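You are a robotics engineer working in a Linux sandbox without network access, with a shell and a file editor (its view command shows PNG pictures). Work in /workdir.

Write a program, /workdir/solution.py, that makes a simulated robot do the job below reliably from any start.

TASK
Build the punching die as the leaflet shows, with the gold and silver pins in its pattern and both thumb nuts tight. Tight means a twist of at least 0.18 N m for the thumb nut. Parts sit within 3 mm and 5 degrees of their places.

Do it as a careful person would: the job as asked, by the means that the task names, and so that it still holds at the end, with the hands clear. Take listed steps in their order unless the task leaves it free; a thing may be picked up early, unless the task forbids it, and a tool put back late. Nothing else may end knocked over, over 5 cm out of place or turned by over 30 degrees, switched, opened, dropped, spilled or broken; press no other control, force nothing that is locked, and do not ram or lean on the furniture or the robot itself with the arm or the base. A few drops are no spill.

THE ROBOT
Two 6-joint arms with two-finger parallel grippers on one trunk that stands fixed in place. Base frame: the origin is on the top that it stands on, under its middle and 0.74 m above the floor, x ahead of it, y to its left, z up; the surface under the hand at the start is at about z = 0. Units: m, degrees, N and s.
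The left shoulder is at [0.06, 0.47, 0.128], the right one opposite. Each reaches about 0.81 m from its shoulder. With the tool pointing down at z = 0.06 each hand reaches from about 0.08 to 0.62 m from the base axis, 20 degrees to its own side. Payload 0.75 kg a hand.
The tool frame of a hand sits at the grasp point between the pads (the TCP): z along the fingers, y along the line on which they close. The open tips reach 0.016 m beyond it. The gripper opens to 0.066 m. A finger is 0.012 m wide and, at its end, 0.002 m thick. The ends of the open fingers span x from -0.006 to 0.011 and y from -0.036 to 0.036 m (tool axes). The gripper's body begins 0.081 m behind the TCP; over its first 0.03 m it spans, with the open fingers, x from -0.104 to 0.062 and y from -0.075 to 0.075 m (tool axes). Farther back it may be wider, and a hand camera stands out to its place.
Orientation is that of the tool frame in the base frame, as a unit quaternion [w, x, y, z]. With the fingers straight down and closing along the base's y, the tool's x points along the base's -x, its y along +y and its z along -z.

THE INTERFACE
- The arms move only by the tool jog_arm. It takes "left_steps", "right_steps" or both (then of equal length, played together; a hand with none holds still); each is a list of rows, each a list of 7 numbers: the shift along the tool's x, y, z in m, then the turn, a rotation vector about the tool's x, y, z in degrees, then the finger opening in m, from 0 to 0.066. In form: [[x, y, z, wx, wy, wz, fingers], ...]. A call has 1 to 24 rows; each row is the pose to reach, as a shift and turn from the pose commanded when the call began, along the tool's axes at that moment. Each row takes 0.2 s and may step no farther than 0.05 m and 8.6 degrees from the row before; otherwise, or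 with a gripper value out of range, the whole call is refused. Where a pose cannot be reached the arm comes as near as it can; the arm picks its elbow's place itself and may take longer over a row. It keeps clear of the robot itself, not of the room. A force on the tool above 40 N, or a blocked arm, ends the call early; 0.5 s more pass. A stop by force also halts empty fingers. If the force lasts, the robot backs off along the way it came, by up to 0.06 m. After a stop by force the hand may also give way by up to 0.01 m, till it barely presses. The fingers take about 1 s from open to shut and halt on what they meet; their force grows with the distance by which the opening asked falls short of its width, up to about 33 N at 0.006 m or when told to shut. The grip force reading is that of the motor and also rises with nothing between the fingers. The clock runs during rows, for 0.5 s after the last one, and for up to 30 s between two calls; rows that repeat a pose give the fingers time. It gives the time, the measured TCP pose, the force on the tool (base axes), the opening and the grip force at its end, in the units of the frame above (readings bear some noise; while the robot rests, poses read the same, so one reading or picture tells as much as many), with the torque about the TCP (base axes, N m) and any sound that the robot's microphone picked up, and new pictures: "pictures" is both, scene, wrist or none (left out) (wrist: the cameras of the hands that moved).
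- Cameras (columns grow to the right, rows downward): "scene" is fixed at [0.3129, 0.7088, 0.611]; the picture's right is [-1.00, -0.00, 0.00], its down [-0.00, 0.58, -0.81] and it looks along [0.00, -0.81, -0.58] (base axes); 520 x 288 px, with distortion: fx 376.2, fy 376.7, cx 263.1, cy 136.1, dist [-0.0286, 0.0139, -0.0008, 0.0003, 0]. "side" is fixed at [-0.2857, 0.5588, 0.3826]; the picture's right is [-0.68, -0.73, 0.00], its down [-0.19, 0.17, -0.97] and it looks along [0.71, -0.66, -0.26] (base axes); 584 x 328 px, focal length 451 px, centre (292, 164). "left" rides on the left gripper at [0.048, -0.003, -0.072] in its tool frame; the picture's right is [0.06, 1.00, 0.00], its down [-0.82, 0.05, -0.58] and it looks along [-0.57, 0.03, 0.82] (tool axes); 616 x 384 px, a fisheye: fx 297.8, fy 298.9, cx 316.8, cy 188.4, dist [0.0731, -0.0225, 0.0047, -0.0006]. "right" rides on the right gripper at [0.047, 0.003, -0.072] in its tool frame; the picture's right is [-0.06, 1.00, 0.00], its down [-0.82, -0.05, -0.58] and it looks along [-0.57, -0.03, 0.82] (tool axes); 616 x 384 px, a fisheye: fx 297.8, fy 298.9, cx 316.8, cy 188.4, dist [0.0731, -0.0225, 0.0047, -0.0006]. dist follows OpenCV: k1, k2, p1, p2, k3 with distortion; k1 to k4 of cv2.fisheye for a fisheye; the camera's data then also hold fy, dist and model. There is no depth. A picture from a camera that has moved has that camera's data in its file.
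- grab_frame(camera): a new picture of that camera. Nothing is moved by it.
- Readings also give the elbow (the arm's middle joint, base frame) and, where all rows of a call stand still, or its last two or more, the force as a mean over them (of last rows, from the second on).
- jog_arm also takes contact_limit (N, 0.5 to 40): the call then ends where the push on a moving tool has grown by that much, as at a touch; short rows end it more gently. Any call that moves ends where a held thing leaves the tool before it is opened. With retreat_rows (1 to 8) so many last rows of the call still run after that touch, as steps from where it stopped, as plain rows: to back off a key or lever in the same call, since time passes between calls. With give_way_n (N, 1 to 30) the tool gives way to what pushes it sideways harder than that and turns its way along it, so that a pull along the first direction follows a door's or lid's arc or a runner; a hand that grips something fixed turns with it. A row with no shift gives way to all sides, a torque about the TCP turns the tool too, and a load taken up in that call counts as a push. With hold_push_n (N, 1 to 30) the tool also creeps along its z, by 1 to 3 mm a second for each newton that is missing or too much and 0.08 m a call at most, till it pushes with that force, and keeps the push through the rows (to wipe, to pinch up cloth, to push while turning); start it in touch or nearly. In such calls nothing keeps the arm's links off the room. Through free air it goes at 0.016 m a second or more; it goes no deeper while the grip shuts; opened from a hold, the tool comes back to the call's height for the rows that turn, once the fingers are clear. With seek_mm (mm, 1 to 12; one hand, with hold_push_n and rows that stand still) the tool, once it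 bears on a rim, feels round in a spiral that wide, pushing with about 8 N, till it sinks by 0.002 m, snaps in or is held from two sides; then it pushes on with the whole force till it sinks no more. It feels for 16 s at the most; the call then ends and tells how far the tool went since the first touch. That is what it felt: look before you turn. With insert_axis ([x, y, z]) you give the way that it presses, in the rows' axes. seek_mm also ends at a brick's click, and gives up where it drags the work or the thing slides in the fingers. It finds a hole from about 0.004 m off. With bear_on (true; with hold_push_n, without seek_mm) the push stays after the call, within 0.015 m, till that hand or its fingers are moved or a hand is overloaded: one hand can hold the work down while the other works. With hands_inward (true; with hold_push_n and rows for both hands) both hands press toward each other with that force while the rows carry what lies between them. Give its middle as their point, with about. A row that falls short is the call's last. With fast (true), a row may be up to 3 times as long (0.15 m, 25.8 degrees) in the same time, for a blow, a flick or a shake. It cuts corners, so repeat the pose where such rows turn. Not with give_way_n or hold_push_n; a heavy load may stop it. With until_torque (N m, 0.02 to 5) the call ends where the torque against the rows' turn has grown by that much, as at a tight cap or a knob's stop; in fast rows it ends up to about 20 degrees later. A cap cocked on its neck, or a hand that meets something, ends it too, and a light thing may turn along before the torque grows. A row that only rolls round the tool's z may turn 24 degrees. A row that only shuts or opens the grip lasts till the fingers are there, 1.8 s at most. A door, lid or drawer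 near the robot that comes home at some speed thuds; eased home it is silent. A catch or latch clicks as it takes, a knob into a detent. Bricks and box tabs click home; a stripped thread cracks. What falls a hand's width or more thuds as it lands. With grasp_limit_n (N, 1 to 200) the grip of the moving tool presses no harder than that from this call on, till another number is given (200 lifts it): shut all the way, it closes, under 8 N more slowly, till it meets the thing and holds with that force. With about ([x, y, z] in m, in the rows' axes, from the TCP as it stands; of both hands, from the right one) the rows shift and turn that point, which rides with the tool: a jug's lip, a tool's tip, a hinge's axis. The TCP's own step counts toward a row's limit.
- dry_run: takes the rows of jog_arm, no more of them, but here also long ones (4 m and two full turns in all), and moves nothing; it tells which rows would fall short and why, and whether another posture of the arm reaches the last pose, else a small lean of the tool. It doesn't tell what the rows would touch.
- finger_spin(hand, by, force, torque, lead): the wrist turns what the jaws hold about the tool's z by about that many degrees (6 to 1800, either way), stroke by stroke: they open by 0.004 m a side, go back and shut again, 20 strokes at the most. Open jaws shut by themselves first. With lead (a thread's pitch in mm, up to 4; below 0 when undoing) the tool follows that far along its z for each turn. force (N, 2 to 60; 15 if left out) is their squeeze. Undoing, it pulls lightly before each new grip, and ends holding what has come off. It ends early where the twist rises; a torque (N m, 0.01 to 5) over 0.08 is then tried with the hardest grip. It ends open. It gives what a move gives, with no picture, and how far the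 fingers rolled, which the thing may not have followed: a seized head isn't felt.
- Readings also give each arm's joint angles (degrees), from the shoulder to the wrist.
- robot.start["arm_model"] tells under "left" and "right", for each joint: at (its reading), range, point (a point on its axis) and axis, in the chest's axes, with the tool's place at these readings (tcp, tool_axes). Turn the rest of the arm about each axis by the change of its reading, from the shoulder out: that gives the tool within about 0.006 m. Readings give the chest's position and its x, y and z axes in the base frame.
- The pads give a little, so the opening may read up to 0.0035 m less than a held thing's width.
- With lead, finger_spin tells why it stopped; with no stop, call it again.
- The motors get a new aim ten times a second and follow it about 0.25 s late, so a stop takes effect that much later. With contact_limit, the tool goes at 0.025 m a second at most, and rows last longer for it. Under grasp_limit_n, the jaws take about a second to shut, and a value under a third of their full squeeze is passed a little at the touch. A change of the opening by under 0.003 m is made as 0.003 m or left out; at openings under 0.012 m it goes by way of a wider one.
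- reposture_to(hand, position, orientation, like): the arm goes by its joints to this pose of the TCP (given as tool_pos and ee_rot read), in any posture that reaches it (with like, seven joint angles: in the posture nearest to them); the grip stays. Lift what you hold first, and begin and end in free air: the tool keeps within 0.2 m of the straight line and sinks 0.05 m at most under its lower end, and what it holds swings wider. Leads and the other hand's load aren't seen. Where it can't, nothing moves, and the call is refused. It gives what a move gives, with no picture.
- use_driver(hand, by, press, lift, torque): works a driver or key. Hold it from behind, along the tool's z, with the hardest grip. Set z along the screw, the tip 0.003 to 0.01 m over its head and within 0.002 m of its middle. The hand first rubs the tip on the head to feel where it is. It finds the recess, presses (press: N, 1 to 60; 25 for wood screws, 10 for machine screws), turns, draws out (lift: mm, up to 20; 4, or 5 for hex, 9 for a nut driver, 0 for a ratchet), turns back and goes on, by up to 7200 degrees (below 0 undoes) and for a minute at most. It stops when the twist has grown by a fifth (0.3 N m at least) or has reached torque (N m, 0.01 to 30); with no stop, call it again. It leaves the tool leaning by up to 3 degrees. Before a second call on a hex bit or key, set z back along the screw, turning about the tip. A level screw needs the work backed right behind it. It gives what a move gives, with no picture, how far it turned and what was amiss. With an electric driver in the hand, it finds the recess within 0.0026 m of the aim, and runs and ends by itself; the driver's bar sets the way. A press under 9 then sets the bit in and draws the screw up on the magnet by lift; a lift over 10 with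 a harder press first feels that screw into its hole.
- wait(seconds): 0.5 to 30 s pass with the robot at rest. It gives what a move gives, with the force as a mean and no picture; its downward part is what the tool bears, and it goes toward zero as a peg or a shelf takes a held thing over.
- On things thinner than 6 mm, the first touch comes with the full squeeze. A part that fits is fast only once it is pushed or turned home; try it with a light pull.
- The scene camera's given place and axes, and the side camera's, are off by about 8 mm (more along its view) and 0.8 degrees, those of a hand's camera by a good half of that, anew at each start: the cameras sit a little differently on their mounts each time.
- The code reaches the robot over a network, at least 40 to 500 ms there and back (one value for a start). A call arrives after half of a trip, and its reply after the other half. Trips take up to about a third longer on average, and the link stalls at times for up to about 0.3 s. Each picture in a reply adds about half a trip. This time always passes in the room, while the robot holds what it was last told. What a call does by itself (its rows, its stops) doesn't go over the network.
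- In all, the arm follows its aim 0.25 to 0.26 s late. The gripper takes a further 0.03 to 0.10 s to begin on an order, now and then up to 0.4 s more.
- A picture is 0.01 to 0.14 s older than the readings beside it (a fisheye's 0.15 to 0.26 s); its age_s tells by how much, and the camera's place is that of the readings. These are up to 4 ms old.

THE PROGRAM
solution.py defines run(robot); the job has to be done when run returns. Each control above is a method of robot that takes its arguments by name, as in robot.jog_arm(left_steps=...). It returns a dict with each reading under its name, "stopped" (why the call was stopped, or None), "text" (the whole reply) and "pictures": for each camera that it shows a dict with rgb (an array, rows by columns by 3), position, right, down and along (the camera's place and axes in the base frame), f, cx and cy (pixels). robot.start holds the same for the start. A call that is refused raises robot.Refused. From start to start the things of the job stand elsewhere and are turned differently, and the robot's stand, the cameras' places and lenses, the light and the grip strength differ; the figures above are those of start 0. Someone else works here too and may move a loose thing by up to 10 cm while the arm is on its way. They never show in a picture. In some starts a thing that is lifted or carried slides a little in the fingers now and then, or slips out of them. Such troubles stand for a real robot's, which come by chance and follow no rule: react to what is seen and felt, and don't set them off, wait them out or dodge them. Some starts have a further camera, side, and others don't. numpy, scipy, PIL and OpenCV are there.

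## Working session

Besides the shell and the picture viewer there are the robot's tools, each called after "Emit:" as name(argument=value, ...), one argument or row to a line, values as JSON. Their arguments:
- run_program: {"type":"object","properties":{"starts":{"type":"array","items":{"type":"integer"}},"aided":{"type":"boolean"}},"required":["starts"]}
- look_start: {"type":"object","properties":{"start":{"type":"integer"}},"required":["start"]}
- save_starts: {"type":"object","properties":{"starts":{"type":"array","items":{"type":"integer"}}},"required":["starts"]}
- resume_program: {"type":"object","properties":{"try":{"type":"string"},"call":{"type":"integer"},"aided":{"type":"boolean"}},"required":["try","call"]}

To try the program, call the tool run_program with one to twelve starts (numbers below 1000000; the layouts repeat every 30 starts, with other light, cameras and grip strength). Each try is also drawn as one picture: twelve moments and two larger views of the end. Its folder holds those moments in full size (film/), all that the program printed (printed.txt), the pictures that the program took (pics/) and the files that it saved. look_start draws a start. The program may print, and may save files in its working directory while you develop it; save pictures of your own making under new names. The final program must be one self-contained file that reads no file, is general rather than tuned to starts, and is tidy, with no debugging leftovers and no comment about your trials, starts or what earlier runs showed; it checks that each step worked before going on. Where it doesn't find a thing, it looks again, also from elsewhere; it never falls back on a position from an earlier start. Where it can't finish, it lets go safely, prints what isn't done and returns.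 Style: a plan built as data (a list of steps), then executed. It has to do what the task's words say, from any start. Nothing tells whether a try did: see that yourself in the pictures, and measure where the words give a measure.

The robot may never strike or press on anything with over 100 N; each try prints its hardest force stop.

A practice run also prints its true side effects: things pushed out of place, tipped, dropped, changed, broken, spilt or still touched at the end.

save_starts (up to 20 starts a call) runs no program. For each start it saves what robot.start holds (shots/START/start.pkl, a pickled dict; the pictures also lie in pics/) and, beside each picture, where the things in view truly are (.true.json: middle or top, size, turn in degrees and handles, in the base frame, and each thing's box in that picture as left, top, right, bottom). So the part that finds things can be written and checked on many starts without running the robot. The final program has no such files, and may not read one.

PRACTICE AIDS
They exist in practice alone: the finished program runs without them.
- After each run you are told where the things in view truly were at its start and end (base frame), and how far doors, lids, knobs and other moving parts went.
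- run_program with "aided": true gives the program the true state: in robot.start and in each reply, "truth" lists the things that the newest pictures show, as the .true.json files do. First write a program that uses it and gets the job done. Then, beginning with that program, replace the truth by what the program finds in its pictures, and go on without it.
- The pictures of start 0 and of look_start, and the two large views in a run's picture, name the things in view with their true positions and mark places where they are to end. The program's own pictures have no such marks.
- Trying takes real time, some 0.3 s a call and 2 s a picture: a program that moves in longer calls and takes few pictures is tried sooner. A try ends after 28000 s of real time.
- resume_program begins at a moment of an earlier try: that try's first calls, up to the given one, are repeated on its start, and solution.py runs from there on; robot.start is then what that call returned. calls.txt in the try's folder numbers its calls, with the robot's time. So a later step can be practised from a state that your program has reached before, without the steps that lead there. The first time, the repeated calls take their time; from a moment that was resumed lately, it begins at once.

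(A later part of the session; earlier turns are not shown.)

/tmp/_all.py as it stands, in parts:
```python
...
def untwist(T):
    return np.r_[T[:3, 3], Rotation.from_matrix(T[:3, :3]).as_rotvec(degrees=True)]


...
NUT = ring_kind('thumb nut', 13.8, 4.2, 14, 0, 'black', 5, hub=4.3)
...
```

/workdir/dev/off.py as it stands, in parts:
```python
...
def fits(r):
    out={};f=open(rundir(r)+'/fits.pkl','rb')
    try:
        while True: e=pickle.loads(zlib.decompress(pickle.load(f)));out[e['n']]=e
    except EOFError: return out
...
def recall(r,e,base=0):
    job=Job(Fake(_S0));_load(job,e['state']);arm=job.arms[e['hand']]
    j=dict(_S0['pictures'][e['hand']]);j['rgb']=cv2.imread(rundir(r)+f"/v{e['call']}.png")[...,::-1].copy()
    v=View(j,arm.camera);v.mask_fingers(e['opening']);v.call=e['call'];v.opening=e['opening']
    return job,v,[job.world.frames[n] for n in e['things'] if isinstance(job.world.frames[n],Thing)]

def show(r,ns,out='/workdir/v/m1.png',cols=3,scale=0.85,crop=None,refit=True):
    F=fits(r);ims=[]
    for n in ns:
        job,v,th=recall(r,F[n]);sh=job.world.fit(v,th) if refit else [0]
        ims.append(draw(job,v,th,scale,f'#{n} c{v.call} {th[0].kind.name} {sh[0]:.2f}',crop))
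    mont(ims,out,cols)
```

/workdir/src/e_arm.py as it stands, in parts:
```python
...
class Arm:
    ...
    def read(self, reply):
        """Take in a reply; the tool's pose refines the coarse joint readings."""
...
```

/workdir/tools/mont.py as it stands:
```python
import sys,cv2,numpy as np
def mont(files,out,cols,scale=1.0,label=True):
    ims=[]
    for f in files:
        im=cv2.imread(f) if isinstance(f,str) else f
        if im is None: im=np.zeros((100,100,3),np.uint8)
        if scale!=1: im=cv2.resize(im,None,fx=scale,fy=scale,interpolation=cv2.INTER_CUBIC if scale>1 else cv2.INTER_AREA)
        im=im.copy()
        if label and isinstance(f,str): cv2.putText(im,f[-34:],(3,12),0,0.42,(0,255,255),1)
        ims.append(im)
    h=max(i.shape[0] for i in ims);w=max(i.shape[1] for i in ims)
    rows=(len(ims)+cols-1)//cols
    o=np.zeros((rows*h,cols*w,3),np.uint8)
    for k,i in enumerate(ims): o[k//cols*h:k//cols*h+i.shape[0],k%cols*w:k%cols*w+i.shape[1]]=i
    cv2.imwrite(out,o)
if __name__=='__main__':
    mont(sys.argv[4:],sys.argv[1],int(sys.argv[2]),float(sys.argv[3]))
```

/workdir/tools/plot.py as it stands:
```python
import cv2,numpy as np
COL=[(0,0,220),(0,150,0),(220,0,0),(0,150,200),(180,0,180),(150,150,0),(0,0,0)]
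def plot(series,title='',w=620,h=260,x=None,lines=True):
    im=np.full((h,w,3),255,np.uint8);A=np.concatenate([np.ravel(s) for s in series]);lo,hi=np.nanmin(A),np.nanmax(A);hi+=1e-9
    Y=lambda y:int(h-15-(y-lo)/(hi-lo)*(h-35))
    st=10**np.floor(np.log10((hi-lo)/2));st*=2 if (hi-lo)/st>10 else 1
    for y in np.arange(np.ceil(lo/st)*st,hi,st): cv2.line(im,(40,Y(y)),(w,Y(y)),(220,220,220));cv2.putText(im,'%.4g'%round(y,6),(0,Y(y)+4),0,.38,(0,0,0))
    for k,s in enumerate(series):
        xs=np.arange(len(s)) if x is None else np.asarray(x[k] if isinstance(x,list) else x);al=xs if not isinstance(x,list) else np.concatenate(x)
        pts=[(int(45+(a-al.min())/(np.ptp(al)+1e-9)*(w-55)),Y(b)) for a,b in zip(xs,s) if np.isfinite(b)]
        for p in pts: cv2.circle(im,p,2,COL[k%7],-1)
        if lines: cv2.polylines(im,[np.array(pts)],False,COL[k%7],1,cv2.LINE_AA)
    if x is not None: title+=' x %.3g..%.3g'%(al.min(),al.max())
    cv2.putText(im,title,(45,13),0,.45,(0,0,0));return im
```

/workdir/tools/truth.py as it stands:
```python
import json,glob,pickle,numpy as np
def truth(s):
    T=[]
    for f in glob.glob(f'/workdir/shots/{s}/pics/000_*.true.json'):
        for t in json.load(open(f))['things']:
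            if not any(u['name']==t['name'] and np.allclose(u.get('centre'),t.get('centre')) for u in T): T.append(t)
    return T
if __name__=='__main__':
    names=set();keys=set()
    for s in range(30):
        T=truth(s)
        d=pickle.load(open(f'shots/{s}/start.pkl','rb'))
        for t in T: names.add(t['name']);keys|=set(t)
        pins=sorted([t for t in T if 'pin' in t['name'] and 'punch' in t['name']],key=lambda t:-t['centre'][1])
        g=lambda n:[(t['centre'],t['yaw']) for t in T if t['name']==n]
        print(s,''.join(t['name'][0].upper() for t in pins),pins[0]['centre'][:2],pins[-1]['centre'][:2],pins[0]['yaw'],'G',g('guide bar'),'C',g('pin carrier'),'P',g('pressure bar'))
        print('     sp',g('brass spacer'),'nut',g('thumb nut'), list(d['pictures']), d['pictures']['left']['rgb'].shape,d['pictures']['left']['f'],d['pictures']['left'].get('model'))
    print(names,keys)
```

```bash
cd /workdir && cat src/c_map.py; cat src/z_dev.py; cat tools/ctx.sh dev/off.py build.py
```

```text
# ---------------------------------------------------------------- the map

class Frame:
    """A pose relative to a base frame (None is the table), with six uncertain numbers."""

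    def __init__(self, world, base, offset):
        self.base, self.offset, self.index = base, offset, world.enrol(self)

    def pose(self):
        return self.offset if self.base is None else self.base.pose() @ self.offset

    def nudge(self, x):
        self.offset = self.offset @ twist(x)

    def sway(self):
        """Twist, in the table's frame, per unit of each of the six numbers."""
        return adjoint(self.pose())

    def rides_on(self, other):
        return self is other or (self.base is not None and self.base.rides_on(other))


class Joints(Frame):
    """An arm's tool; its six numbers are the errors of the joint readings."""

    def __init__(self, world, shoulder):
        super().__init__(world, None, np.zeros(6))
        self.shoulder, self.angles = np.array(shoulder, float), np.zeros(6)

    def pose(self):
        return chain(self.shoulder, self.angles + self.offset)[0]

    def nudge(self, x):
        self.offset = self.offset + x

    def sway(self):
        return chain(self.shoulder, self.angles + self.offset)[1]


class Thing(Frame):
    """A body of some kind, with its origin under its middle.

    home is what it stood on and where, before it was picked up; torques are those that a nut has borne.
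    """

    def __init__(self, world, kind, base=None, offset=shift()):
        super().__init__(world, base, offset)
        self.kind, self.known, self.fallen, self.home, self.torques = kind, False, False, None, ()
        world.things.append(self)


class Marks:
    """The edge points of some things that a view should show, and how the map moves them."""

    def __init__(self, world, view, things):
        camera, hand = view.camera.pose(), view.camera.base
        to_camera, camera_sway, found = inverse(camera), world.sway(view.camera), []
        blockers = [(t.kind.shape, inverse(t.pose())) for t in world.things if t.known or t in things]
        for number, thing in enumerate(things):
            T = thing.pose()
            points, steps, dark = thing.kind.shape.outline(carry(inverse(T), camera[:3, 3]))
            points, steps = carry(T, points), steps @ T[:3, :3].T
            seen = np.flatnonzero(view.shows(view.pixels(points), not thing.rides_on(hand)))
            for shape, to_shape in blockers:
                seen = seen[~shape.hides(carry(to_shape, points[seen]), carry(to_shape, camera[:3, 3]))]
            points, steps = points[seen], steps[seen]
            pixel = view.project(carry(to_camera, points))
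            by_shift = np.stack([view.project(carry(to_camera, points + axis * 0.01)) - pixel
                                 for axis in np.eye(3)], 2) * 100
            by_twist = np.concatenate([by_shift, np.cross(points[:, None], by_shift) * DEG], 2)
            found.append((pixel, np.einsum('nij,nj->ni', by_shift, steps), dark[seen],
                          by_twist @ (world.sway(thing) - camera_sway), np.full(len(seen), number)))
        self.pixel, step, self.dark, self.motion, self.owner = (np.concatenate(c) for c in zip(*found))
        length = np.linalg.norm(step, axis=1) + 1e-9
        self.normal = step[:, ::-1] * (-1, 1) / length[:, None]
        self.weight = np.minimum(length / 3, 1) * np.where(self.dark, 2, 1)

    def thin(self, count):
        keep = slice(None, None, len(self.pixel) // count + 1)
        for name, values in vars(self).items():
            setattr(self, name, values[keep])
        return self


class World:
    """Where everything is and how well that is known: a Kalman filter fed with edges."""

    def __init__(self):
        self.frames, self.things, self.doubt = [], [], np.zeros((0, 0))

    def enrol(self, frame):
        self.frames.append(frame)
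        self.doubt = np.pad(self.doubt, (0, 6))
        return slice(len(self.doubt) - 6, len(self.doubt))

    def sway(self, frame):
        sway = np.zeros((6, len(self.doubt)))
        while frame is not None:
            sway[:, frame.index], frame = frame.sway(), frame.base
        return sway

    def nudge(self, x):
        for frame in self.frames:
            if x[frame.index].any():
                frame.nudge(x[frame.index])

    def save(self):
        return [(f.base, f.offset) for f in self.frames], self.doubt.copy()

    def restore(self, saved):
        for frame, (base, offset) in zip(self.frames, saved[0]):
            frame.base, frame.offset = base, offset
        self.doubt = saved[1].copy()

    def fade(self, frame, keep):
        self.doubt[frame.index] *= keep
        self.doubt[:, frame.index] *= keep

    def loosen(self, frame, sigmas, about=None):
        """Add doubt about a frame, given along its own axes or those of the pose about."""
        A = np.eye(6) if about is None else adjoint(inverse(frame.pose()) @ about)
        self.doubt[frame.index, frame.index] += A @ np.diag(np.square(sigmas)) @ A.T

    def put(self, thing, base, T, sigmas, about=None):
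        """Say that a thing is at T and from now on moves with base."""
        thing.base, thing.offset, thing.known = base, T if base is None else inverse(base.pose()) @ T, True
        self.fade(thing, 0)
        self.loosen(thing, sigmas, about)

    def root(self):
        values, vectors = np.linalg.eigh(self.doubt)
        return vectors[:, values > 1e-9] * np.sqrt(values[values > 1e-9])

    def anchor(self, view, thing, sigma):
        """Take it that a thing shows within sigma pixels of where the map has it."""
        motion = Marks(self, view, [thing]).motion
        rows = motion.reshape(-1, len(self.doubt)) @ (root := self.root())
        certainty = np.eye(root.shape[1]) + rows.T @ rows * 2 / (max(len(motion), 1) * sigma ** 2)
        self.doubt = root @ np.linalg.solve(certainty, root.T)

    def fit(self, view, things):
        """Move the map so that the things lie on the view's edges; give the share of each that does.

        The others ride on the first, so they vouch for it where they cover it up.
        """
        root = self.root()
        total = np.zeros(root.shape[1])
        for scale in (1.2, 0.25):
            marks = Marks(self, view, things).thin(450)
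            if len(marks.pixel) < 12:
                return np.zeros(len(things))
            motion = marks.motion @ root * scale
            _, sizes, ways = np.linalg.svd(motion.reshape(-1, len(total)), full_matrices=False)
            sizes /= np.sqrt(len(motion))
            if sizes[0] > 1:
                ways = ways[sizes > 0.4][:10]
                blurs = [b for b in (16, 12, 8, 8, 4, 4, 2, 2) if b <= max(sizes[0] * 0.7, 2)]
                step = view.search(marks, motion @ ways.T, blurs) @ ways * scale
                self.nudge(root @ step)
                total += step
        for reach in (4, 3, 2, 2):
            marks = Marks(self, view, things)
            if len(marks.pixel) < 12:
                return np.zeros(len(things))
            miss, strength = view.nearest_edges(marks, reach)
            rows, step = np.einsum('ni,nij->nj', marks.normal, marks.motion) @ root, 0 * total
            for _ in range(3):
                left = miss - rows @ step
                weight = marks.weight * np.minimum(strength / 10, 1) / (1 + (left * 2.5 / reach) ** 2) ** 2
                certainty = np.eye(len(total)) + rows.T @ (rows * weight[:, None])
                step = np.linalg.solve(certainty, rows.T @ (weight * miss) - total)
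            self.nudge(root @ step)
            total += step
        self.doubt = root @ np.linalg.solve(certainty, root.T)
        hit = (np.abs(miss - rows @ step) < 0.9) * np.clip(strength / 2 - 0.5, 0, 1) * marks.weight
        self.last = marks, hit, total  #D
        hits, full = (np.bincount(marks.owner * 2 + marks.dark, w, 2 * len(things)).reshape(-1, 2)
                      for w in (hit, marks.weight))
        shares = np.minimum(hits[:, 0] / (full[:, 0] + 2), (hits[:, 1] + 8) / (full[:, 1] + 8) + 0.1)
        shares[0] = max(shares[0], np.average(shares, weights=full.sum(1)))
        return shares


# ---------------------------------------------------------------- finding things

# Log ratios red : green and blue : green, counted from those of the table; glare makes them paler.
HUES = {'table': [(0, 0)], 'grey': [(0.14, 0.15)], 'wood': [(0.4, -0.18), (0.24, -0.05)],
        'blue': [(-0.22, 0.55), (-0.05, 0.4)], 'red': [(1.1, 0.1)]}
FAR_OFF = 1200                 # a small thing loses a whole point of its score this far from where it last was
CELL = 2
CELLS = np.moveaxis(np.mgrid[60:640:CELL, -580:500:CELL], 0, -1)


def colour_map(view, height):
    """For each colour, how much each cell of the work area has it (-1 to 1; 0 where unseen)."""
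    pixels = view.pixels(np.dstack([CELLS, np.full(CELLS.shape[:2], height)]))
    eye = view.camera.pose()[:3, 3]
    seen = view.shows(pixels) & (np.linalg.norm(CELLS - eye[:2], axis=2) < 1.2 * eye[2])
    if seen.sum() < 100:
        return None
    red, green, blue = np.moveaxis(np.log(view.sample(pixels, cv2.blur(view.image, (2, 2))) + 6), -1, 0)
    tone, clipped = np.dstack([red - green, blue - green]), np.log(261) - green[..., None]
    greenness = -tone[seen].sum(1)
    table = np.median(tone[seen][greenness >= np.median(greenness)], 0)

    def likeness(hue):
        lost = np.maximum(table + hue - clipped, 0)
        return 1 / (((table + hue - lost - tone) ** 2 + 0.1 * lost ** 2).sum(2) + 0.002) ** 2

    like = {name: sum(map(likeness, hues)) for name, hues in HUES.items()}
    total = sum(like.values())
    share = {name: value / total for name, value in like.items()}
    bare = share['table'] * seen
    brightness = green - cv2.blur(green * bare, (61, 61)) / (cv2.blur(bare, (61, 61)) + 1e-6)
    share['black'] = (1 - share['wood'] - share['blue'] - bare / 2) * np.clip(0.4 - brightness * 3, 0, 1)
    share['light'] = np.clip(share['grey'] * 2, 0, 1) * np.clip(0.6 + brightness * 3, 0, 1)
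    return {name: ((2 * value - 1) * seen).astype(np.float32) for name, value in share.items()}


def circles(view, kind, height, near):
    """Scores and poses at which the round top of a thing of that kind may show; those near a place score higher."""
    middles = np.c_[CELLS.reshape(-1, 2), np.full(CELLS.size // 2, height + kind.height)]
    middles = middles[view.shows(view.pixels(middles))]
    centres, layers, found = view.pixels(middles), view.edge_layers(2), []
    scores = -np.linalg.norm(middles[:, :2] - near, axis=1) / FAR_OFF
    for angle in range(0, 360, 20):
        rim = view.pixels(middles + carry(turn(z=angle), (kind.width / 2, 0, 0)))
        u, v = np.clip(rim + 1.5, 0, (view.width + 1, view.height + 1)).astype(int).T
        scores += layers[np.round(np.arctan2(*(rim - centres).T[::-1]) / (np.pi / 8)).astype(int) % 8, v, u] / 18
    while len(found) < 10 and scores.max(initial=0) > 0.3:
        best = scores.argmax()
        found.append((scores[best], shift(*middles[best, :2], height)))
        scores[np.linalg.norm(middles - middles[best], axis=1) < kind.width * 0.8] = 0
    return found


def patches(view, kind, height):
    """Poses at which a patch of the kind's size and colour lies in the view, best first."""
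    colours = colour_map(view, height + kind.height)
    if colours is None:
        return []
    half = int(kind.length / 2 + 14) // CELL + 4
    x, y = (np.indices((2 * half + 1,) * 2) - half) * CELL
    yaws, scores = np.arange(-90, 90, 3), []
    for yaw in yaws * DEG:
        along, across = x * np.cos(yaw) + y * np.sin(yaw), y * np.cos(yaw) - x * np.sin(yaw)
        outside = np.maximum(np.abs(along) - kind.length / 2, np.abs(across) - kind.width / 2)
        inner, border = outside < 0, (outside > 2) & (outside < 14)
        pattern = (inner / inner.sum() - border / border.sum()).astype(np.float32)
        scores.append(cv2.filter2D(colours[kind.colour], -1, pattern, borderType=cv2.BORDER_CONSTANT))
    best, best_yaw, poses = np.max(scores, 0), yaws[np.argmax(scores, 0)], []
    while len(poses) < 3 and best.max() > 0.5:
        cell = np.unravel_index(best.argmax(), best.shape)
        poses.append(flat(*CELLS[cell], height, best_yaw[cell]))
        taken = carry(inverse(poses[-1]), np.dstack([CELLS, 0 * best]))
        best[(np.abs(taken[..., :2]) < (kind.length * 0.7, kind.width * 0.7)).all(2)] = 0
    return poses




# ======== development harness (not part of the final program)
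import pickle, traceback, base64, zlib, time, os
np.set_printoptions(precision=2, suppress=True, linewidth=200)
Kind.__repr__ = lambda s: s.name
_TRUE = []
MOVES = []; _LOG = []; _N = [0]; _ROBOT = [None]
def log(*a):
    a = [round(float(x), 2) if isinstance(x, (float, np.floating)) else x for x in a]
    a = [x.ravel() if isinstance(x, np.ndarray) else x for x in a]
    with open('log.txt', 'a') as f: print(f'[{_ROBOT[0].count if _ROBOT[0] else 0}]', *a, file=f)
class _Counted:
    def __init__(s, robot, count): s.r = robot; s.count = count; s.start = robot.start; s.Refused = robot.Refused; s.last = robot.start
    def __getattr__(s, name):
        f = getattr(s.r, name)
        def call(**kw):
            s.count += 1; s.last = f(**kw)
            extra = [l for l in s.last['text'].split('\n') if l and not l.startswith(('left_', 'right_', 'chest', 'time', 'left joints', 'right joints'))]
            if extra or name not in ('jog_arm', 'reposture_to'): log('TEXT', name, {k: v for k, v in kw.items() if 'steps' not in k}, extra, s.last['stopped'])
            if 'truth' in s.last and kw.get('pictures', 'none') != 'none':
                with open('truth.pkl', 'ab') as g: pickle.dump((s.count, s.last['truth']), g)
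            return s.last
        return call
def _state(job):
    plain = (int, float, bool, str, np.ndarray, type(None), np.floating, np.bool_, tuple)
    fr = job.world.frames; kinds = {id(v): k for k, v in globals().items() if isinstance(v, Kind)}
    def enc(v):
        if isinstance(v, Frame): return ('F', fr.index(v))
        if isinstance(v, Kind): return ('K', kinds.get(id(v)))
        if isinstance(v, tuple): return ('T', [enc(u) for u in v])
        if isinstance(v, plain): return ('V', v)
    def attrs(o): return {k: enc(v) for k, v in vars(o).items() if enc(v)}
    return dict(frames=[attrs(f) for f in fr], arms={k: attrs(a) for k, a in job.arms.items()}, job=attrs(job), doubt=job.world.doubt.astype(np.float64))
def _load(job, st):
    fr = job.world.frames
    while len(fr) < len(st['frames']): Frame(job.world, None, shift())
    def dec(e): return tuple(map(dec, e[1])) if e[0] == 'T' else fr[e[1]] if e[0] == 'F' else globals().get(e[1] or '') if e[0] == 'K' else e[1]
    for o, a in [*zip(fr, st['frames']), *((job.arms[k], a) for k, a in st['arms'].items()), (job, st['job'])]:
        for k, e in a.items(): setattr(o, k, dec(e))
    job.world.doubt = st['doubt']
def snap(job, view, things):
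    _N[0] += 1
    if _ROBOT[0] is None: return
    st = _state(job)
    if not os.path.exists(f'v{view.call}.png'): cv2.imwrite(f'v{view.call}.png', view.image[..., ::-1].astype(np.uint8))
    with open('fits.pkl', 'ab') as f: pickle.dump(zlib.compress(pickle.dumps(dict(n=_N[0], call=view.call, opening=view.opening, hand=[k for k, a in job.arms.items() if a.camera is view.camera][0], things=[job.world.frames.index(t) for t in things], state=st)), 1), f)
def overlay(job, view, things, shares, saved):
    ch = ''
    if hasattr(job.world, 'last'):
        ch = f'prior {np.linalg.norm(job.world.last[2]):.1f} n {len(job.world.last[1])}'
    log(f' fit#{_N[0]}', ' '.join(f'{t.kind.name[:6]}:{s:.2f}' for t, s in zip(things, shares) if s > 0 or t is things[0]), ch)
RESUME = None
LAST = None
def run(robot):
    first, count, st = RESUME if RESUME else (0, 0, None)
    robot = _ROBOT[0] = _Counted(robot, count)
    job = Job(robot); t0 = time.time()
    if st:
        _load(job, pickle.loads(zlib.decompress(base64.b64decode(st))))
    try:
        if first < 0:
            number, step = -1, ()
            return experiment(job, robot)
        for number, step in list(enumerate(PLAN))[first:LAST]:
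            with open('checks.pkl', 'ab') as f: pickle.dump((number, robot.count, base64.b64encode(zlib.compress(pickle.dumps(_state(job))))), f)
            log('STEP', number, *step, 't', robot.last['time_s'], 'real', time.time() - t0, time.strftime('%X'))
            mishaps = (Trouble, robot.Refused, np.linalg.LinAlgError)
            if mishap := job.carry_out(step, mishaps):
                print('GAVE UP at', number, describe(step), robot.count); job.give_up(mishaps); return
        for t in job.one.values(): log('MAP', t.kind, untwist(t.pose())[[0, 1, 5]])
        print('all steps done', robot.count, robot.last['time_s'])
    except Exception as e:
        log(traceback.format_exc()); print('failed at', number, *step[:3], repr(e))
    finally:
        pickle.dump(MOVES, open('moves.pkl', 'wb'))
#!/bin/bash
# ctx.sh RUN START FROMCALL TOCALL
d=$(ls -d /workdir/runs/$(printf %03d $1)_start$2)
awk -v a=$3 -v b=$4 '{n=substr($1,2)+0; if($1 ~ /^\[[0-9]+\]$/ && n>=a && n<=b) print}' $d/log.txt | grep -v "   step" | { [ -n "$5" ] && cat || grep -v '   aim'; } | tr -s ' ' | sed -e "s/; the commanded pose is now the measured one//g" -e "s/TEXT jog_arm.*/TEXT/" -e 's/\.\([0-9][0-9]\)[0-9]\+/.\1/g' | cut -c1-${W:-190}
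import sys,os,glob;sys.path.insert(0,'/workdir/tools')
os.system('/workdir/build.py -o' if 0 else 'true')
_src=''.join(open(f).read() for f in sorted(glob.glob('/workdir/src/*.py')));open('/tmp/_all.py','w').write(_src)
exec(compile(_src,'/tmp/_all.py','exec'))
from mont import mont
from plot import plot
from truth import truth
import json
_LINES=[]
def log(*a): _LINES.append(' '.join(map(str,a)))
class Fake:
    count=0
    def __init__(s,start): s.start=start
    def jog_arm(s,**k): return s.start
def start(s): return pickle.load(open(f'/workdir/shots/{s}/start.pkl','rb'))
def draw(job,view,things,scale=2,txt='',crop=None):
    im=cv2.resize(view.image[...,::-1].astype(np.uint8),None,fx=scale,fy=scale,interpolation=cv2.INTER_CUBIC)
    m=Marks(job.world,view,things)
    if len(m.pixel):
        d,st=view.nearest_edges(m,2)
        for u,a,b in zip(m.pixel,d,st): cv2.circle(im,tuple(np.round(((u+0.5)*scale-0.5)*16).astype(int).tolist()),int(7*scale**.7),(0,255,0) if abs(a)<.9 and b>2 else (255,0,255),-1,cv2.LINE_AA,4)
    if crop: im=im[int(crop[1]*scale):int(crop[3]*scale),int(crop[0]*scale):int(crop[2]*scale)].copy()
    cv2.putText(im,txt,(3,14),0,.5,(0,255,255),1)
    return im
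def rundir(r): r=str(r).split('/')+['*'];return glob.glob(f'/workdir/runs/{int(r[0]):03d}_start{r[1]}')[0]
def fits(r):
    out={};f=open(rundir(r)+'/fits.pkl','rb')
    try:
        while True: e=pickle.loads(zlib.decompress(pickle.load(f)));out[e['n']]=e
    except EOFError: return out
_S0=start(0)
def recall(r,e,base=0):
    job=Job(Fake(_S0));_load(job,e['state']);arm=job.arms[e['hand']]
    j=dict(_S0['pictures'][e['hand']]);j['rgb']=cv2.imread(rundir(r)+f"/v{e['call']}.png")[...,::-1].copy()
    v=View(j,arm.camera);v.mask_fingers(e['opening']);v.call=e['call'];v.opening=e['opening']
    return job,v,[job.world.frames[n] for n in e['things'] if isinstance(job.world.frames[n],Thing)]

def show(r,ns,out='/workdir/v/m1.png',cols=3,scale=0.85,crop=None,refit=True):
    F=fits(r);ims=[]
    for n in ns:
        job,v,th=recall(r,F[n]);sh=job.world.fit(v,th) if refit else [0]
        ims.append(draw(job,v,th,scale,f'#{n} c{v.call} {th[0].kind.name} {sh[0]:.2f}',crop))
    mont(ims,out,cols)
#!/usr/bin/env python3
"""build.py [final] [resume RUN STEP]"""
import sys,glob,pickle,re
a=sys.argv[1:]
src=''.join(open(f).read() for f in sorted(glob.glob('/workdir/src/[a-y]_*.py')))
if 'final' in a:
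    src=''.join(l for l in src.splitlines(True) if not l.rstrip().endswith('#D'))
else:
    dev=open('/workdir/src/z_dev.py').read()
    if 'resume' in a:
        run,step=a[a.index('resume')+1:][:2];r=run.split('/')+['*'];d=glob.glob(f'/workdir/runs/{int(r[0]):03d}_start{r[1]}')[0];f=open(d+'/checks.pkl','rb')
        while True:
            c=pickle.load(f)
            if c[0]==int(step): break
        if 'as' in a: c=(int(a[a.index('as')+1]),*c[1:])
        dev=dev.replace('RESUME = None',f'RESUME = {c!r}');print('resume',d.split('/')[-1],'call',c[1])
    if 'exp' in a:
        import zlib,base64
        run,n,file=a[a.index('exp')+1:][:3];r=run.split('/')+['*'];d=glob.glob(f'/workdir/runs/{int(r[0]):03d}_start{r[1]}')[0];f=open(d+'/fits.pkl','rb')
        while True:
            e=pickle.loads(zlib.decompress(pickle.load(f)))
            if e['n']==int(n): break
        c=(-1,e['call'],base64.b64encode(zlib.compress(pickle.dumps(e['state']))))
        dev=dev.replace('RESUME = None',f'RESUME = {c!r}')+open(file).read();print('resume',d.split('/')[-1],'call',c[1])
    if 'upto' in a: dev=dev.replace('LAST = None','LAST = '+a[a.index('upto')+1])
    src+=dev
open('/workdir/solution.py','w').write(src);compile(src,'solution.py','exec')
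```

```bash
cd /workdir && grep -n "STEP 2[5-9]\|STEP 3" runs/033_start113/log.txt; W=220 tools/ctx.sh 33 113 880 992 | grep -v "dip " | head -120
```

```text
13:[13] STEP 3 find right guide bar 1 t 24.2 real 24.89 08:38:38
846:[613] STEP 25 mount thumb nut left die 121.9 92 89 t 958.0 real 918.68 08:53:32
901:[650] STEP 26 mount thumb nut right die -121.9 92 89 t 1012.4 real 973.88 08:54:27
961:[700] STEP 27 screw right 0.3 84.5 t 1097.9 real 1054.1 08:55:48
1026:[765] STEP 28 screw left 0.3 t 1197.9 real 1166.25 08:57:40
1113:[888] STEP 29 screw right 0.3 t 1366.8 real 1401.44 09:01:35
1143:[944] STEP 30 screw left 0.25 t 1436.6 real 1502.54 09:03:16
[886] stroke [0.12 0.12 0.13 0.14 0.22 0.22 0.23 0.28 0.27 0.25 0.31] w 26.4 26.7
[888] STEP 29 screw right 0.3 t 1366.8 real 1401.44 09:01:35
[888] choose 1.17 9.74 [ 55.75 12.27 98.41 -4.16 68.41 -35.23]
[888] pick thumb nut
[891] fit#214 die:0.93 guide :0.82 pin ca:0.96 pressu:0.91 thumb :0.84 thumb :0.91 prior 1.5 n 616
[893] fit#215 die:0.95 guide :0.84 pin ca:0.82 pressu:0.86 buffer:0.60 thumb :0.83 thumb :0.93 prior 1.1 n 618
[897] fit#216 die:0.97 guide :0.87 pin ca:0.95 pressu:0.79 buffer:0.71 thumb :0.36 thumb :0.88 prior 1.2 n 540
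[897] closed in [ 0.71 0.02 0.7 -0.53 0.26 0.1 ]
[900] fit#217 die:0.92 guide :0.97 pin ca:0.97 pressu:0.95 buffer:0.78 thumb :0.89 prior 1.2 n 377
[900] nut at right 83.63 idle -0.06 die [293.35 -24.36 89.88]
[903] on nut [ 0.41 0.16 0.11 0.35 -0.57 0.1 ]
[904] grip 26.4
[919] stroke [0.04 0.03 0.1 0.05 0.11 0.07 0.08 0.1 0.06 0.09 0.04 0.13 0.08 0.11 0.1 ] w 26.4 26.4
[922] fit#218 die:0.74 guide :0.97 pin ca:0.97 pressu:0.35 buffer:0.78 thumb :0.90 prior 1.2 n 381
[922] nut at right 82.39 idle -0.07 die [293.47 -24.38 89.9 ]
[922] on nut [ 0.07 -0.06 -0.57 0.61 -0.55 0. ]
[923] grip 26.4
[942] stroke [0.1 0.11 0.13 0.14 0.13 0.19 0.18 0.21 0.19 0.15 0.22 0.17 0.17 0.22 0.24 0.28 0.28 0.25 0.34] w 26.4 26.4
[944] STEP 30 screw left 0.25 t 1436.6 real 1502.54 09:03:16
[944] choose 0.99 8.22 [-58.56 19.1 88.18 1.92 71.84 29.55]
[944] pick thumb nut
[947] fit#219 die:0.93 guide :0.86 pin ca:0.85 pressu:0.95 thumb :0.42 thumb :0.76 prior 2.1 n 516
[949] fit#220 die:0.96 guide :0.94 pin ca:0.84 pressu:0.95 buffer:0.60 thumb :0.32 thumb :0.55 prior 1.1 n 509
[949] TROUBLE the thumb nut is not where it was
[953] choose 0.98 8.69 [-58.81 18.75 88.47 2.2 71.49 29.26]
[953] pick thumb nut
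[955] fit#221 die:0.96 guide :0.97 pin ca:0.94 pressu:0.97 thumb :0.35 thumb :0.77 prior 1.0 n 615
[957] fit#222 die:0.96 guide :0.97 pin ca:0.82 pressu:0.94 buffer:0.60 thumb :0.32 thumb :0.62 prior 1.0 n 528
[957] TROUBLE the thumb nut is not where it was
[961] choose 0.97 8.79 [-58.85 18.76 88.44 2.25 71.5 29.17]
[961] pick thumb nut
[963] fit#223 die:0.96 guide :0.94 pin ca:0.95 pressu:0.94 thumb :0.38 thumb :0.74 prior 0.7 n 615
[965] fit#224 die:0.96 guide :0.97 pin ca:0.80 pressu:0.95 buffer:0.60 thumb :0.32 thumb :0.68 prior 1.1 n 518
[965] TROUBLE the thumb nut is not where it was
[969] choose 0.98 8.79 [-58.8 18.82 88.36 2.26 71.54 29.23]
[969] pick thumb nut
[971] fit#225 die:0.96 guide :0.94 pin ca:0.85 pressu:0.94 thumb :0.37 thumb :0.74 prior 0.6 n 524
[973] fit#226 die:0.97 guide :0.97 pin ca:0.87 pressu:0.87 buffer:0.60 thumb :0.26 thumb :0.66 prior 0.9 n 514
[973] TROUBLE the thumb nut is not where it was
[977] choose 0.98 8.83 [-58.81 18.75 88.45 2.23 71.5 29.23]
[977] pick thumb nut
[979] fit#227 die:0.94 guide :0.94 pin ca:0.82 pressu:0.94 thumb :0.38 thumb :0.76 prior 0.4 n 544
[981] fit#228 die:0.96 guide :0.96 pin ca:0.84 pressu:0.79 buffer:0.60 thumb :0.33 thumb :0.57 prior 1.0 n 522
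[981] TROUBLE the thumb nut is not where it was
[985] choose 0.98 8.73 [-58.83 18.78 88.49 2.25 71.45 29.21]
[985] pick thumb nut
[987] fit#229 die:0.94 guide :0.97 pin ca:0.82 pressu:0.97 thumb :0.39 thumb :0.65 prior 1.1 n 556
[989] fit#230 die:0.96 guide :0.96 pin ca:0.97 pressu:0.79 buffer:0.60 thumb :0.32 thumb :0.66 prior 1.3 n 576
[989] TROUBLE the thumb nut is not where it was
```

```bash
cd /workdir && W=220 tools/ctx.sh 33 113 765 888 | grep -v "dip " | head -70; W=200 tools/ctx.sh 33 119 700 870 | grep -v "dip " | tail -62; cat > /tmp/a.py <<'E'
exec(open('/workdir/dev/off.py').read())
show('33/113',[219,220,222],cols=3,scale=2,crop=(180,60,460,330))
F=fits('33/113')
for n in (205,208,212,213,214,219,220,230):
    job,v,th=recall('33/113',F[n])
    print(n,v.call,[untwist(t.offset) for t in th if t.kind is NUT])
E
python3 /tmp/a.py
```

```text
[765] STEP 28 screw left 0.3 t 1197.9 real 1166.25 08:57:40
[765] choose 0.01 11.53 [-58.5 18.66 87.27 1.79 73.15 -0.32]
[765] pick thumb nut
[769] fit#203 die:0.95 guide :0.81 pin ca:0.88 pressu:0.80 thumb :0.94 thumb :0.79 prior 1.5 n 509
[771] fit#204 die:0.98 guide :0.83 pin ca:0.50 pressu:0.86 thumb :0.86 prior 1.7 n 264
[774] fit#205 die:0.95 guide :0.86 pin ca:0.60 pressu:0.79 thumb :0.91 prior 1.1 n 220
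[774] closed in [-0.84 0.17 0.19 0.09 -0.17 0.05]
[777] fit#206 die:0.93 pressu:0.83 thumb :0.87 prior 0.8 n 142
[777] nut at left 89.35 idle 0.01 die [293.85 -25.14 90.02]
[778] on nut [ 0.28 -0.26 0.05 -0.37 0.11 -0.07]
[779] grip 27.1
[782] stroke [0.09 0.06 0.06] w 27.1 27.1
[785] fit#207 die:0.90 pressu:0.87 thumb :0.89 prior 0.8 n 140
[785] nut at left 88.31 idle 0.0 die [293.84 -24.99 90.01]
[787] on nut [ 0.15 -0.26 -0.88 -0.71 0.35 -0.04]
[788] grip 27.1
[791] stroke [0.04 0.04 0.07] w 27.1 27.1
[794] fit#208 die:0.91 guide :0.88 pin ca:0.71 pressu:0.91 thumb :0.88 prior 1.0 n 168
[794] nut at left 87.29 idle -0.03 die [293.91 -25.07 90.06]
[799] on nut [ 0.38 -0.13 -0.6 -0.16 0.31 0.71]
[800] grip 27.1
[803] stroke [0.03 0.07 0.05] w 27.1 26.4
[806] fit#209 die:0.94 pressu:0.91 thumb :0.82 prior 0.8 n 141
[806] nut at left 86.09 idle -0.03 die [293.83 -25.04 90.05]
[810] on nut [ 0.37 -0.56 -0.95 -0.4 0.74 -0.26]
[811] grip 26.4
[814] stroke [0.04 0.04 0.07] w 26.4 26.4
[817] fit#210 die:0.92 pressu:0.87 thumb :0.78 prior 0.9 n 140
[817] nut at left 84.92 idle -0.01 die [293.93 -24.95 90.03]
[822] on nut [-0.44 -0.07 0.36 -0.9 0.69 -0.06]
[823] grip 26.4
[830] stroke [0.07 0.01 0.03 0.03 0.08 0.06 0.07] w 26.4 26.4
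[833] fit#211 die:0.95 pressu:0.82 thumb :0.83 prior 0.8 n 137
[833] nut at left 84.17 idle -0.01 die [293.88 -25. 90. ]
[833] on nut [-0.39 0.12 -0.23 -1.15 0.98 0.01]
[834] grip 26.4
[849] stroke [ 0.06 0.01 0.03 0.05 0.04 0.02 0.03 0.03 0.06 -0. 0.05 0.04 0.05 0.06 0.05] w 26.4 26.4
[852] fit#212 die:0.94 pressu:0.86 thumb :0.88 prior 0.3 n 138
[852] nut at left 83.15 idle -0.01 die [293.92 -25. 90.01]
[855] on nut [ 0.03 -0.27 0.34 -1.25 1.21 0.08]
[856] grip 26.4
[871] stroke [-0.01 0.04 0.07 0.05 0.04 0.05 -0.01 0.02 0.06 0.03 0.08 0.08 0.04 0.06 0.06] w 26.4 26.4
[874] fit#213 die:0.90 guide :0.76 pin ca:0.86 pressu:0.55 thumb :0.69 prior 1.6 n 166
[874] nut at left 81.84 idle 0.0 die [293.64 -24.84 89.99]
[874] on nut [-0.22 -0.76 -0.12 -1.37 1.23 0.01]
[875] grip 26.4
[886] stroke [0.12 0.12 0.13 0.14 0.22 0.22 0.23 0.28 0.27 0.25 0.31] w 26.4 26.7
[888] STEP 29 screw right 0.3 t 1366.8 real 1401.44 09:01:35
[888] choose 1.17 9.74 [ 55.75 12.27 98.41 -4.16 68.41 -35.23]
[888] pick thumb nut
[718] grip 27.0
[721] stroke [0. 0.07 0.05] w 27.0 27.0
[724] fit#199 die:0.95 pressu:0.86 thumb :0.93 prior 0.9 n 140
[724] nut at left 88.95 idle -0.04 die [303.55 -29.02 89.48]
[728] on nut [ 0.12 -0.72 1.92 -0.36 -0.85 0.1 ]
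[729] grip 26.7
[732] stroke [0.07 0.06 0.05] w 26.7 26.7
[735] fit#200 die:0.94 pressu:0.86 thumb :0.91 prior 0.6 n 138
[735] nut at left 88.05 idle -0.02 die [303.61 -29. 89.49]
[739] on nut [ 0.15 -0.07 1.1 -0.47 -0.83 0.05]
[740] grip 26.7
[743] stroke [0.06 0.03 0.04] w 26.7 26.1
[746] fit#201 die:0.94 pressu:0.91 thumb :0.68 prior 1.0 n 138
[746] nut at left 86.79 idle -0.03 die [303.61 -28.93 89.49]
[749] on nut [ 0.17 -0.2 0.26 -0.45 -0.77 -0.11]
[750] grip 26.1
[753] stroke [0.04 0.05 0.02] w 26.1 26.1
[756] fit#202 die:0.92 pressu:0.91 thumb :0.76 prior 1.0 n 138
[756] nut at left 85.66 idle -0.04 die [303.4 -28.82 89.5 ]
[756] on nut [ 0.12 -0.42 -0.37 -0.4 -0.83 -0. ]
[757] grip 26.1
[760] stroke [0.04 0.06 0.04] w 26.1 26.1
[763] fit#203 die:0.93 pressu:0.86 thumb :0.91 prior 1.1 n 139
[763] nut at left 84.84 idle -0.01 die [303.56 -28.91 89.46]
[763] on nut [ 0.21 -0.41 -0.88 -0.36 -0.79 -0. ]
[764] grip 26.1
[775] stroke [0.03 0.02 0.06 0.08 0.07 0.1 0.07 0.06 0.05 0.06 0.07] w 26.1 26.1
[778] fit#204 die:0.94 pressu:0.91 thumb :0.89 prior 0.3 n 140
[778] nut at left 83.75 idle 0.0 die [303.51 -28.89 89.47]
[783] on nut [ 0.9 -0.97 0.09 -0.48 -0.88 -0.02]
[784] grip 26.1
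[799] stroke [0.07 0.03 0.05 0.05 0.04 0.08 0.06 0.08 0.05 0.07 0.03 0.08 0.08 0.09 0.09] w 26.1 26.1
[802] fit#205 die:0.92 thumb :0.81 prior 0.8 n 140
[802] nut at left 82.49 idle 0.01 die [303.43 -28.76 89.45]
[803] on nut [ 0.1 0.1 -0.49 -0.96 -1.16 -0.09]
[804] grip 26.1
[817] stroke [0.1 0.16 0.16 0.13 0.15 0.19 0.2 0.21 0.22 0.27 0.29 0.24 0.36] w 26.1 26.1
[819] STEP 29 screw right 0.3 t 1255.2 real 1341.81 08:59:19
[819] choose 1.33 9.25 [ 52.34 11.7 98.75 3.28 69.96 -39.97]
[819] pick thumb nut
[822] fit#206 die:0.93 guide :0.88 pin ca:0.93 pressu:0.95 buffer:0.60 thumb :0.82 thumb :0.82 prior 1.7 n 569
[824] fit#207 die:0.87 guide :0.83 pin ca:0.90 pressu:0.78 buffer:0.67 thumb :0.61 thumb :0.77 prior 1.4 n 454
[827] fit#208 die:0.90 guide :0.88 pin ca:0.90 pressu:0.91 buffer:0.78 thumb :0.67 prior 1.0 n 397
[827] closed in [ 0.79 0.46 0.66 -0.31 -0.08 -0.21]
[830] fit#209 die:0.89 guide :0.91 pin ca:0.94 pressu:0.95 buffer:0.75 thumb :0.76 prior 2.0 n 377
[830] nut at right 82.95 idle 0.0 die [302.9 -29.32 89.55]
[834] on nut [-0. -0.48 -0. 0.29 -0.52 0.05]
[835] grip 26.1
[850] stroke [0.09 0.07 0.06 0.11 0.09 0.08 0.11 0.14 0.19 0.19 0.25 0.24 0.29 0.28 0.32] w 26.1 26.1
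[852] STEP 30 screw left 0.25 t 1297.8 real 1397.03 09:00:14
[852] choose 1.0 8.53 [-57.01 20.89 85.56 1.69 77.1 30.09]
[852] pick thumb nut
[855] fit#210 die:0.95 guide :0.82 pin ca:0.86 pressu:0.91 thumb :0.36 thumb :0.76 prior 2.2 n 496
[857] fit#211 die:0.96 guide :0.76 pin ca:0.88 pressu:0.92 buffer:0.60 thumb :0.30 thumb :0.48 prior 1.2 n 446
[857] TROUBLE the thumb nut is not where it was
[861] choose 1.0 8.83 [-57.19 20.44 86.18 2.05 76.51 30.01]
[861] pick thumb nut
[863] fit#212 die:0.95 guide :0.82 pin ca:0.83 pressu:0.95 thumb :0.38 thumb :0.77 prior 0.9 n 495
[865] fit#213 die:0.93 guide :0.76 pin ca:0.82 pressu:0.93 buffer:0.60 thumb :0.30 thumb :0.39 prior 0.8 n 448
[865] TROUBLE the thumb nut is not where it was
[869] choose 1.0 8.91 [-57.22 20.42 86.2 2.05 76.46 30.01]
[869] pick thumb nut
205 774 [array([122.06,   0.05,  88.92,  -0.  ,   0.  ,   0.  ]), array([-121.95,    0.26,   84.24,   -0.  ,   -0.  ,    0.  ])]
208 794 [array([122.13,   0.14,  87.27,  -0.  ,   0.  ,   0.  ]), array([-121.97,    0.26,   84.23,   -0.  ,   -0.  ,    0.  ])]
212 852 [array([122.14,   0.21,  83.13,  -0.  ,   0.01,  -0.  ]), array([-121.97,    0.26,   84.22,   -0.  ,   -0.  ,    0.  ])]
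213 874 [array([122.14,   0.21,  82.11,  -0.  ,   0.01,  -0.  ]), array([-121.97,    0.26,   84.21,   -0.  ,   -0.  ,    0.  ])]
214 891 [array([122.13,   0.19,  81.37,  -0.  ,   0.01,  -0.  ]), array([-121.97,    0.25,   84.21,   -0.  ,   -0.  ,    0.  ])]
219 947 [array([122.15,   0.26,  81.64,  -0.  ,   0.01,  -0.  ]), array([-121.97,    0.2 ,   81.7 ,   -0.  ,    0.  ,    0.  ])]
220 949 [array([122.12,   0.26,  82.44,  -0.  ,   0.01,  -0.  ]), array([-121.97,    0.2 ,   81.79,   -0.  ,    0.  ,    0.  ])]
230 989 [array([122.07,   0.2 ,  82.57,  -0.  ,   0.01,  -0.  ]), array([-121.94,    0.17,   82.07,   -0.  ,   -0.  ,    0.  ])]
```

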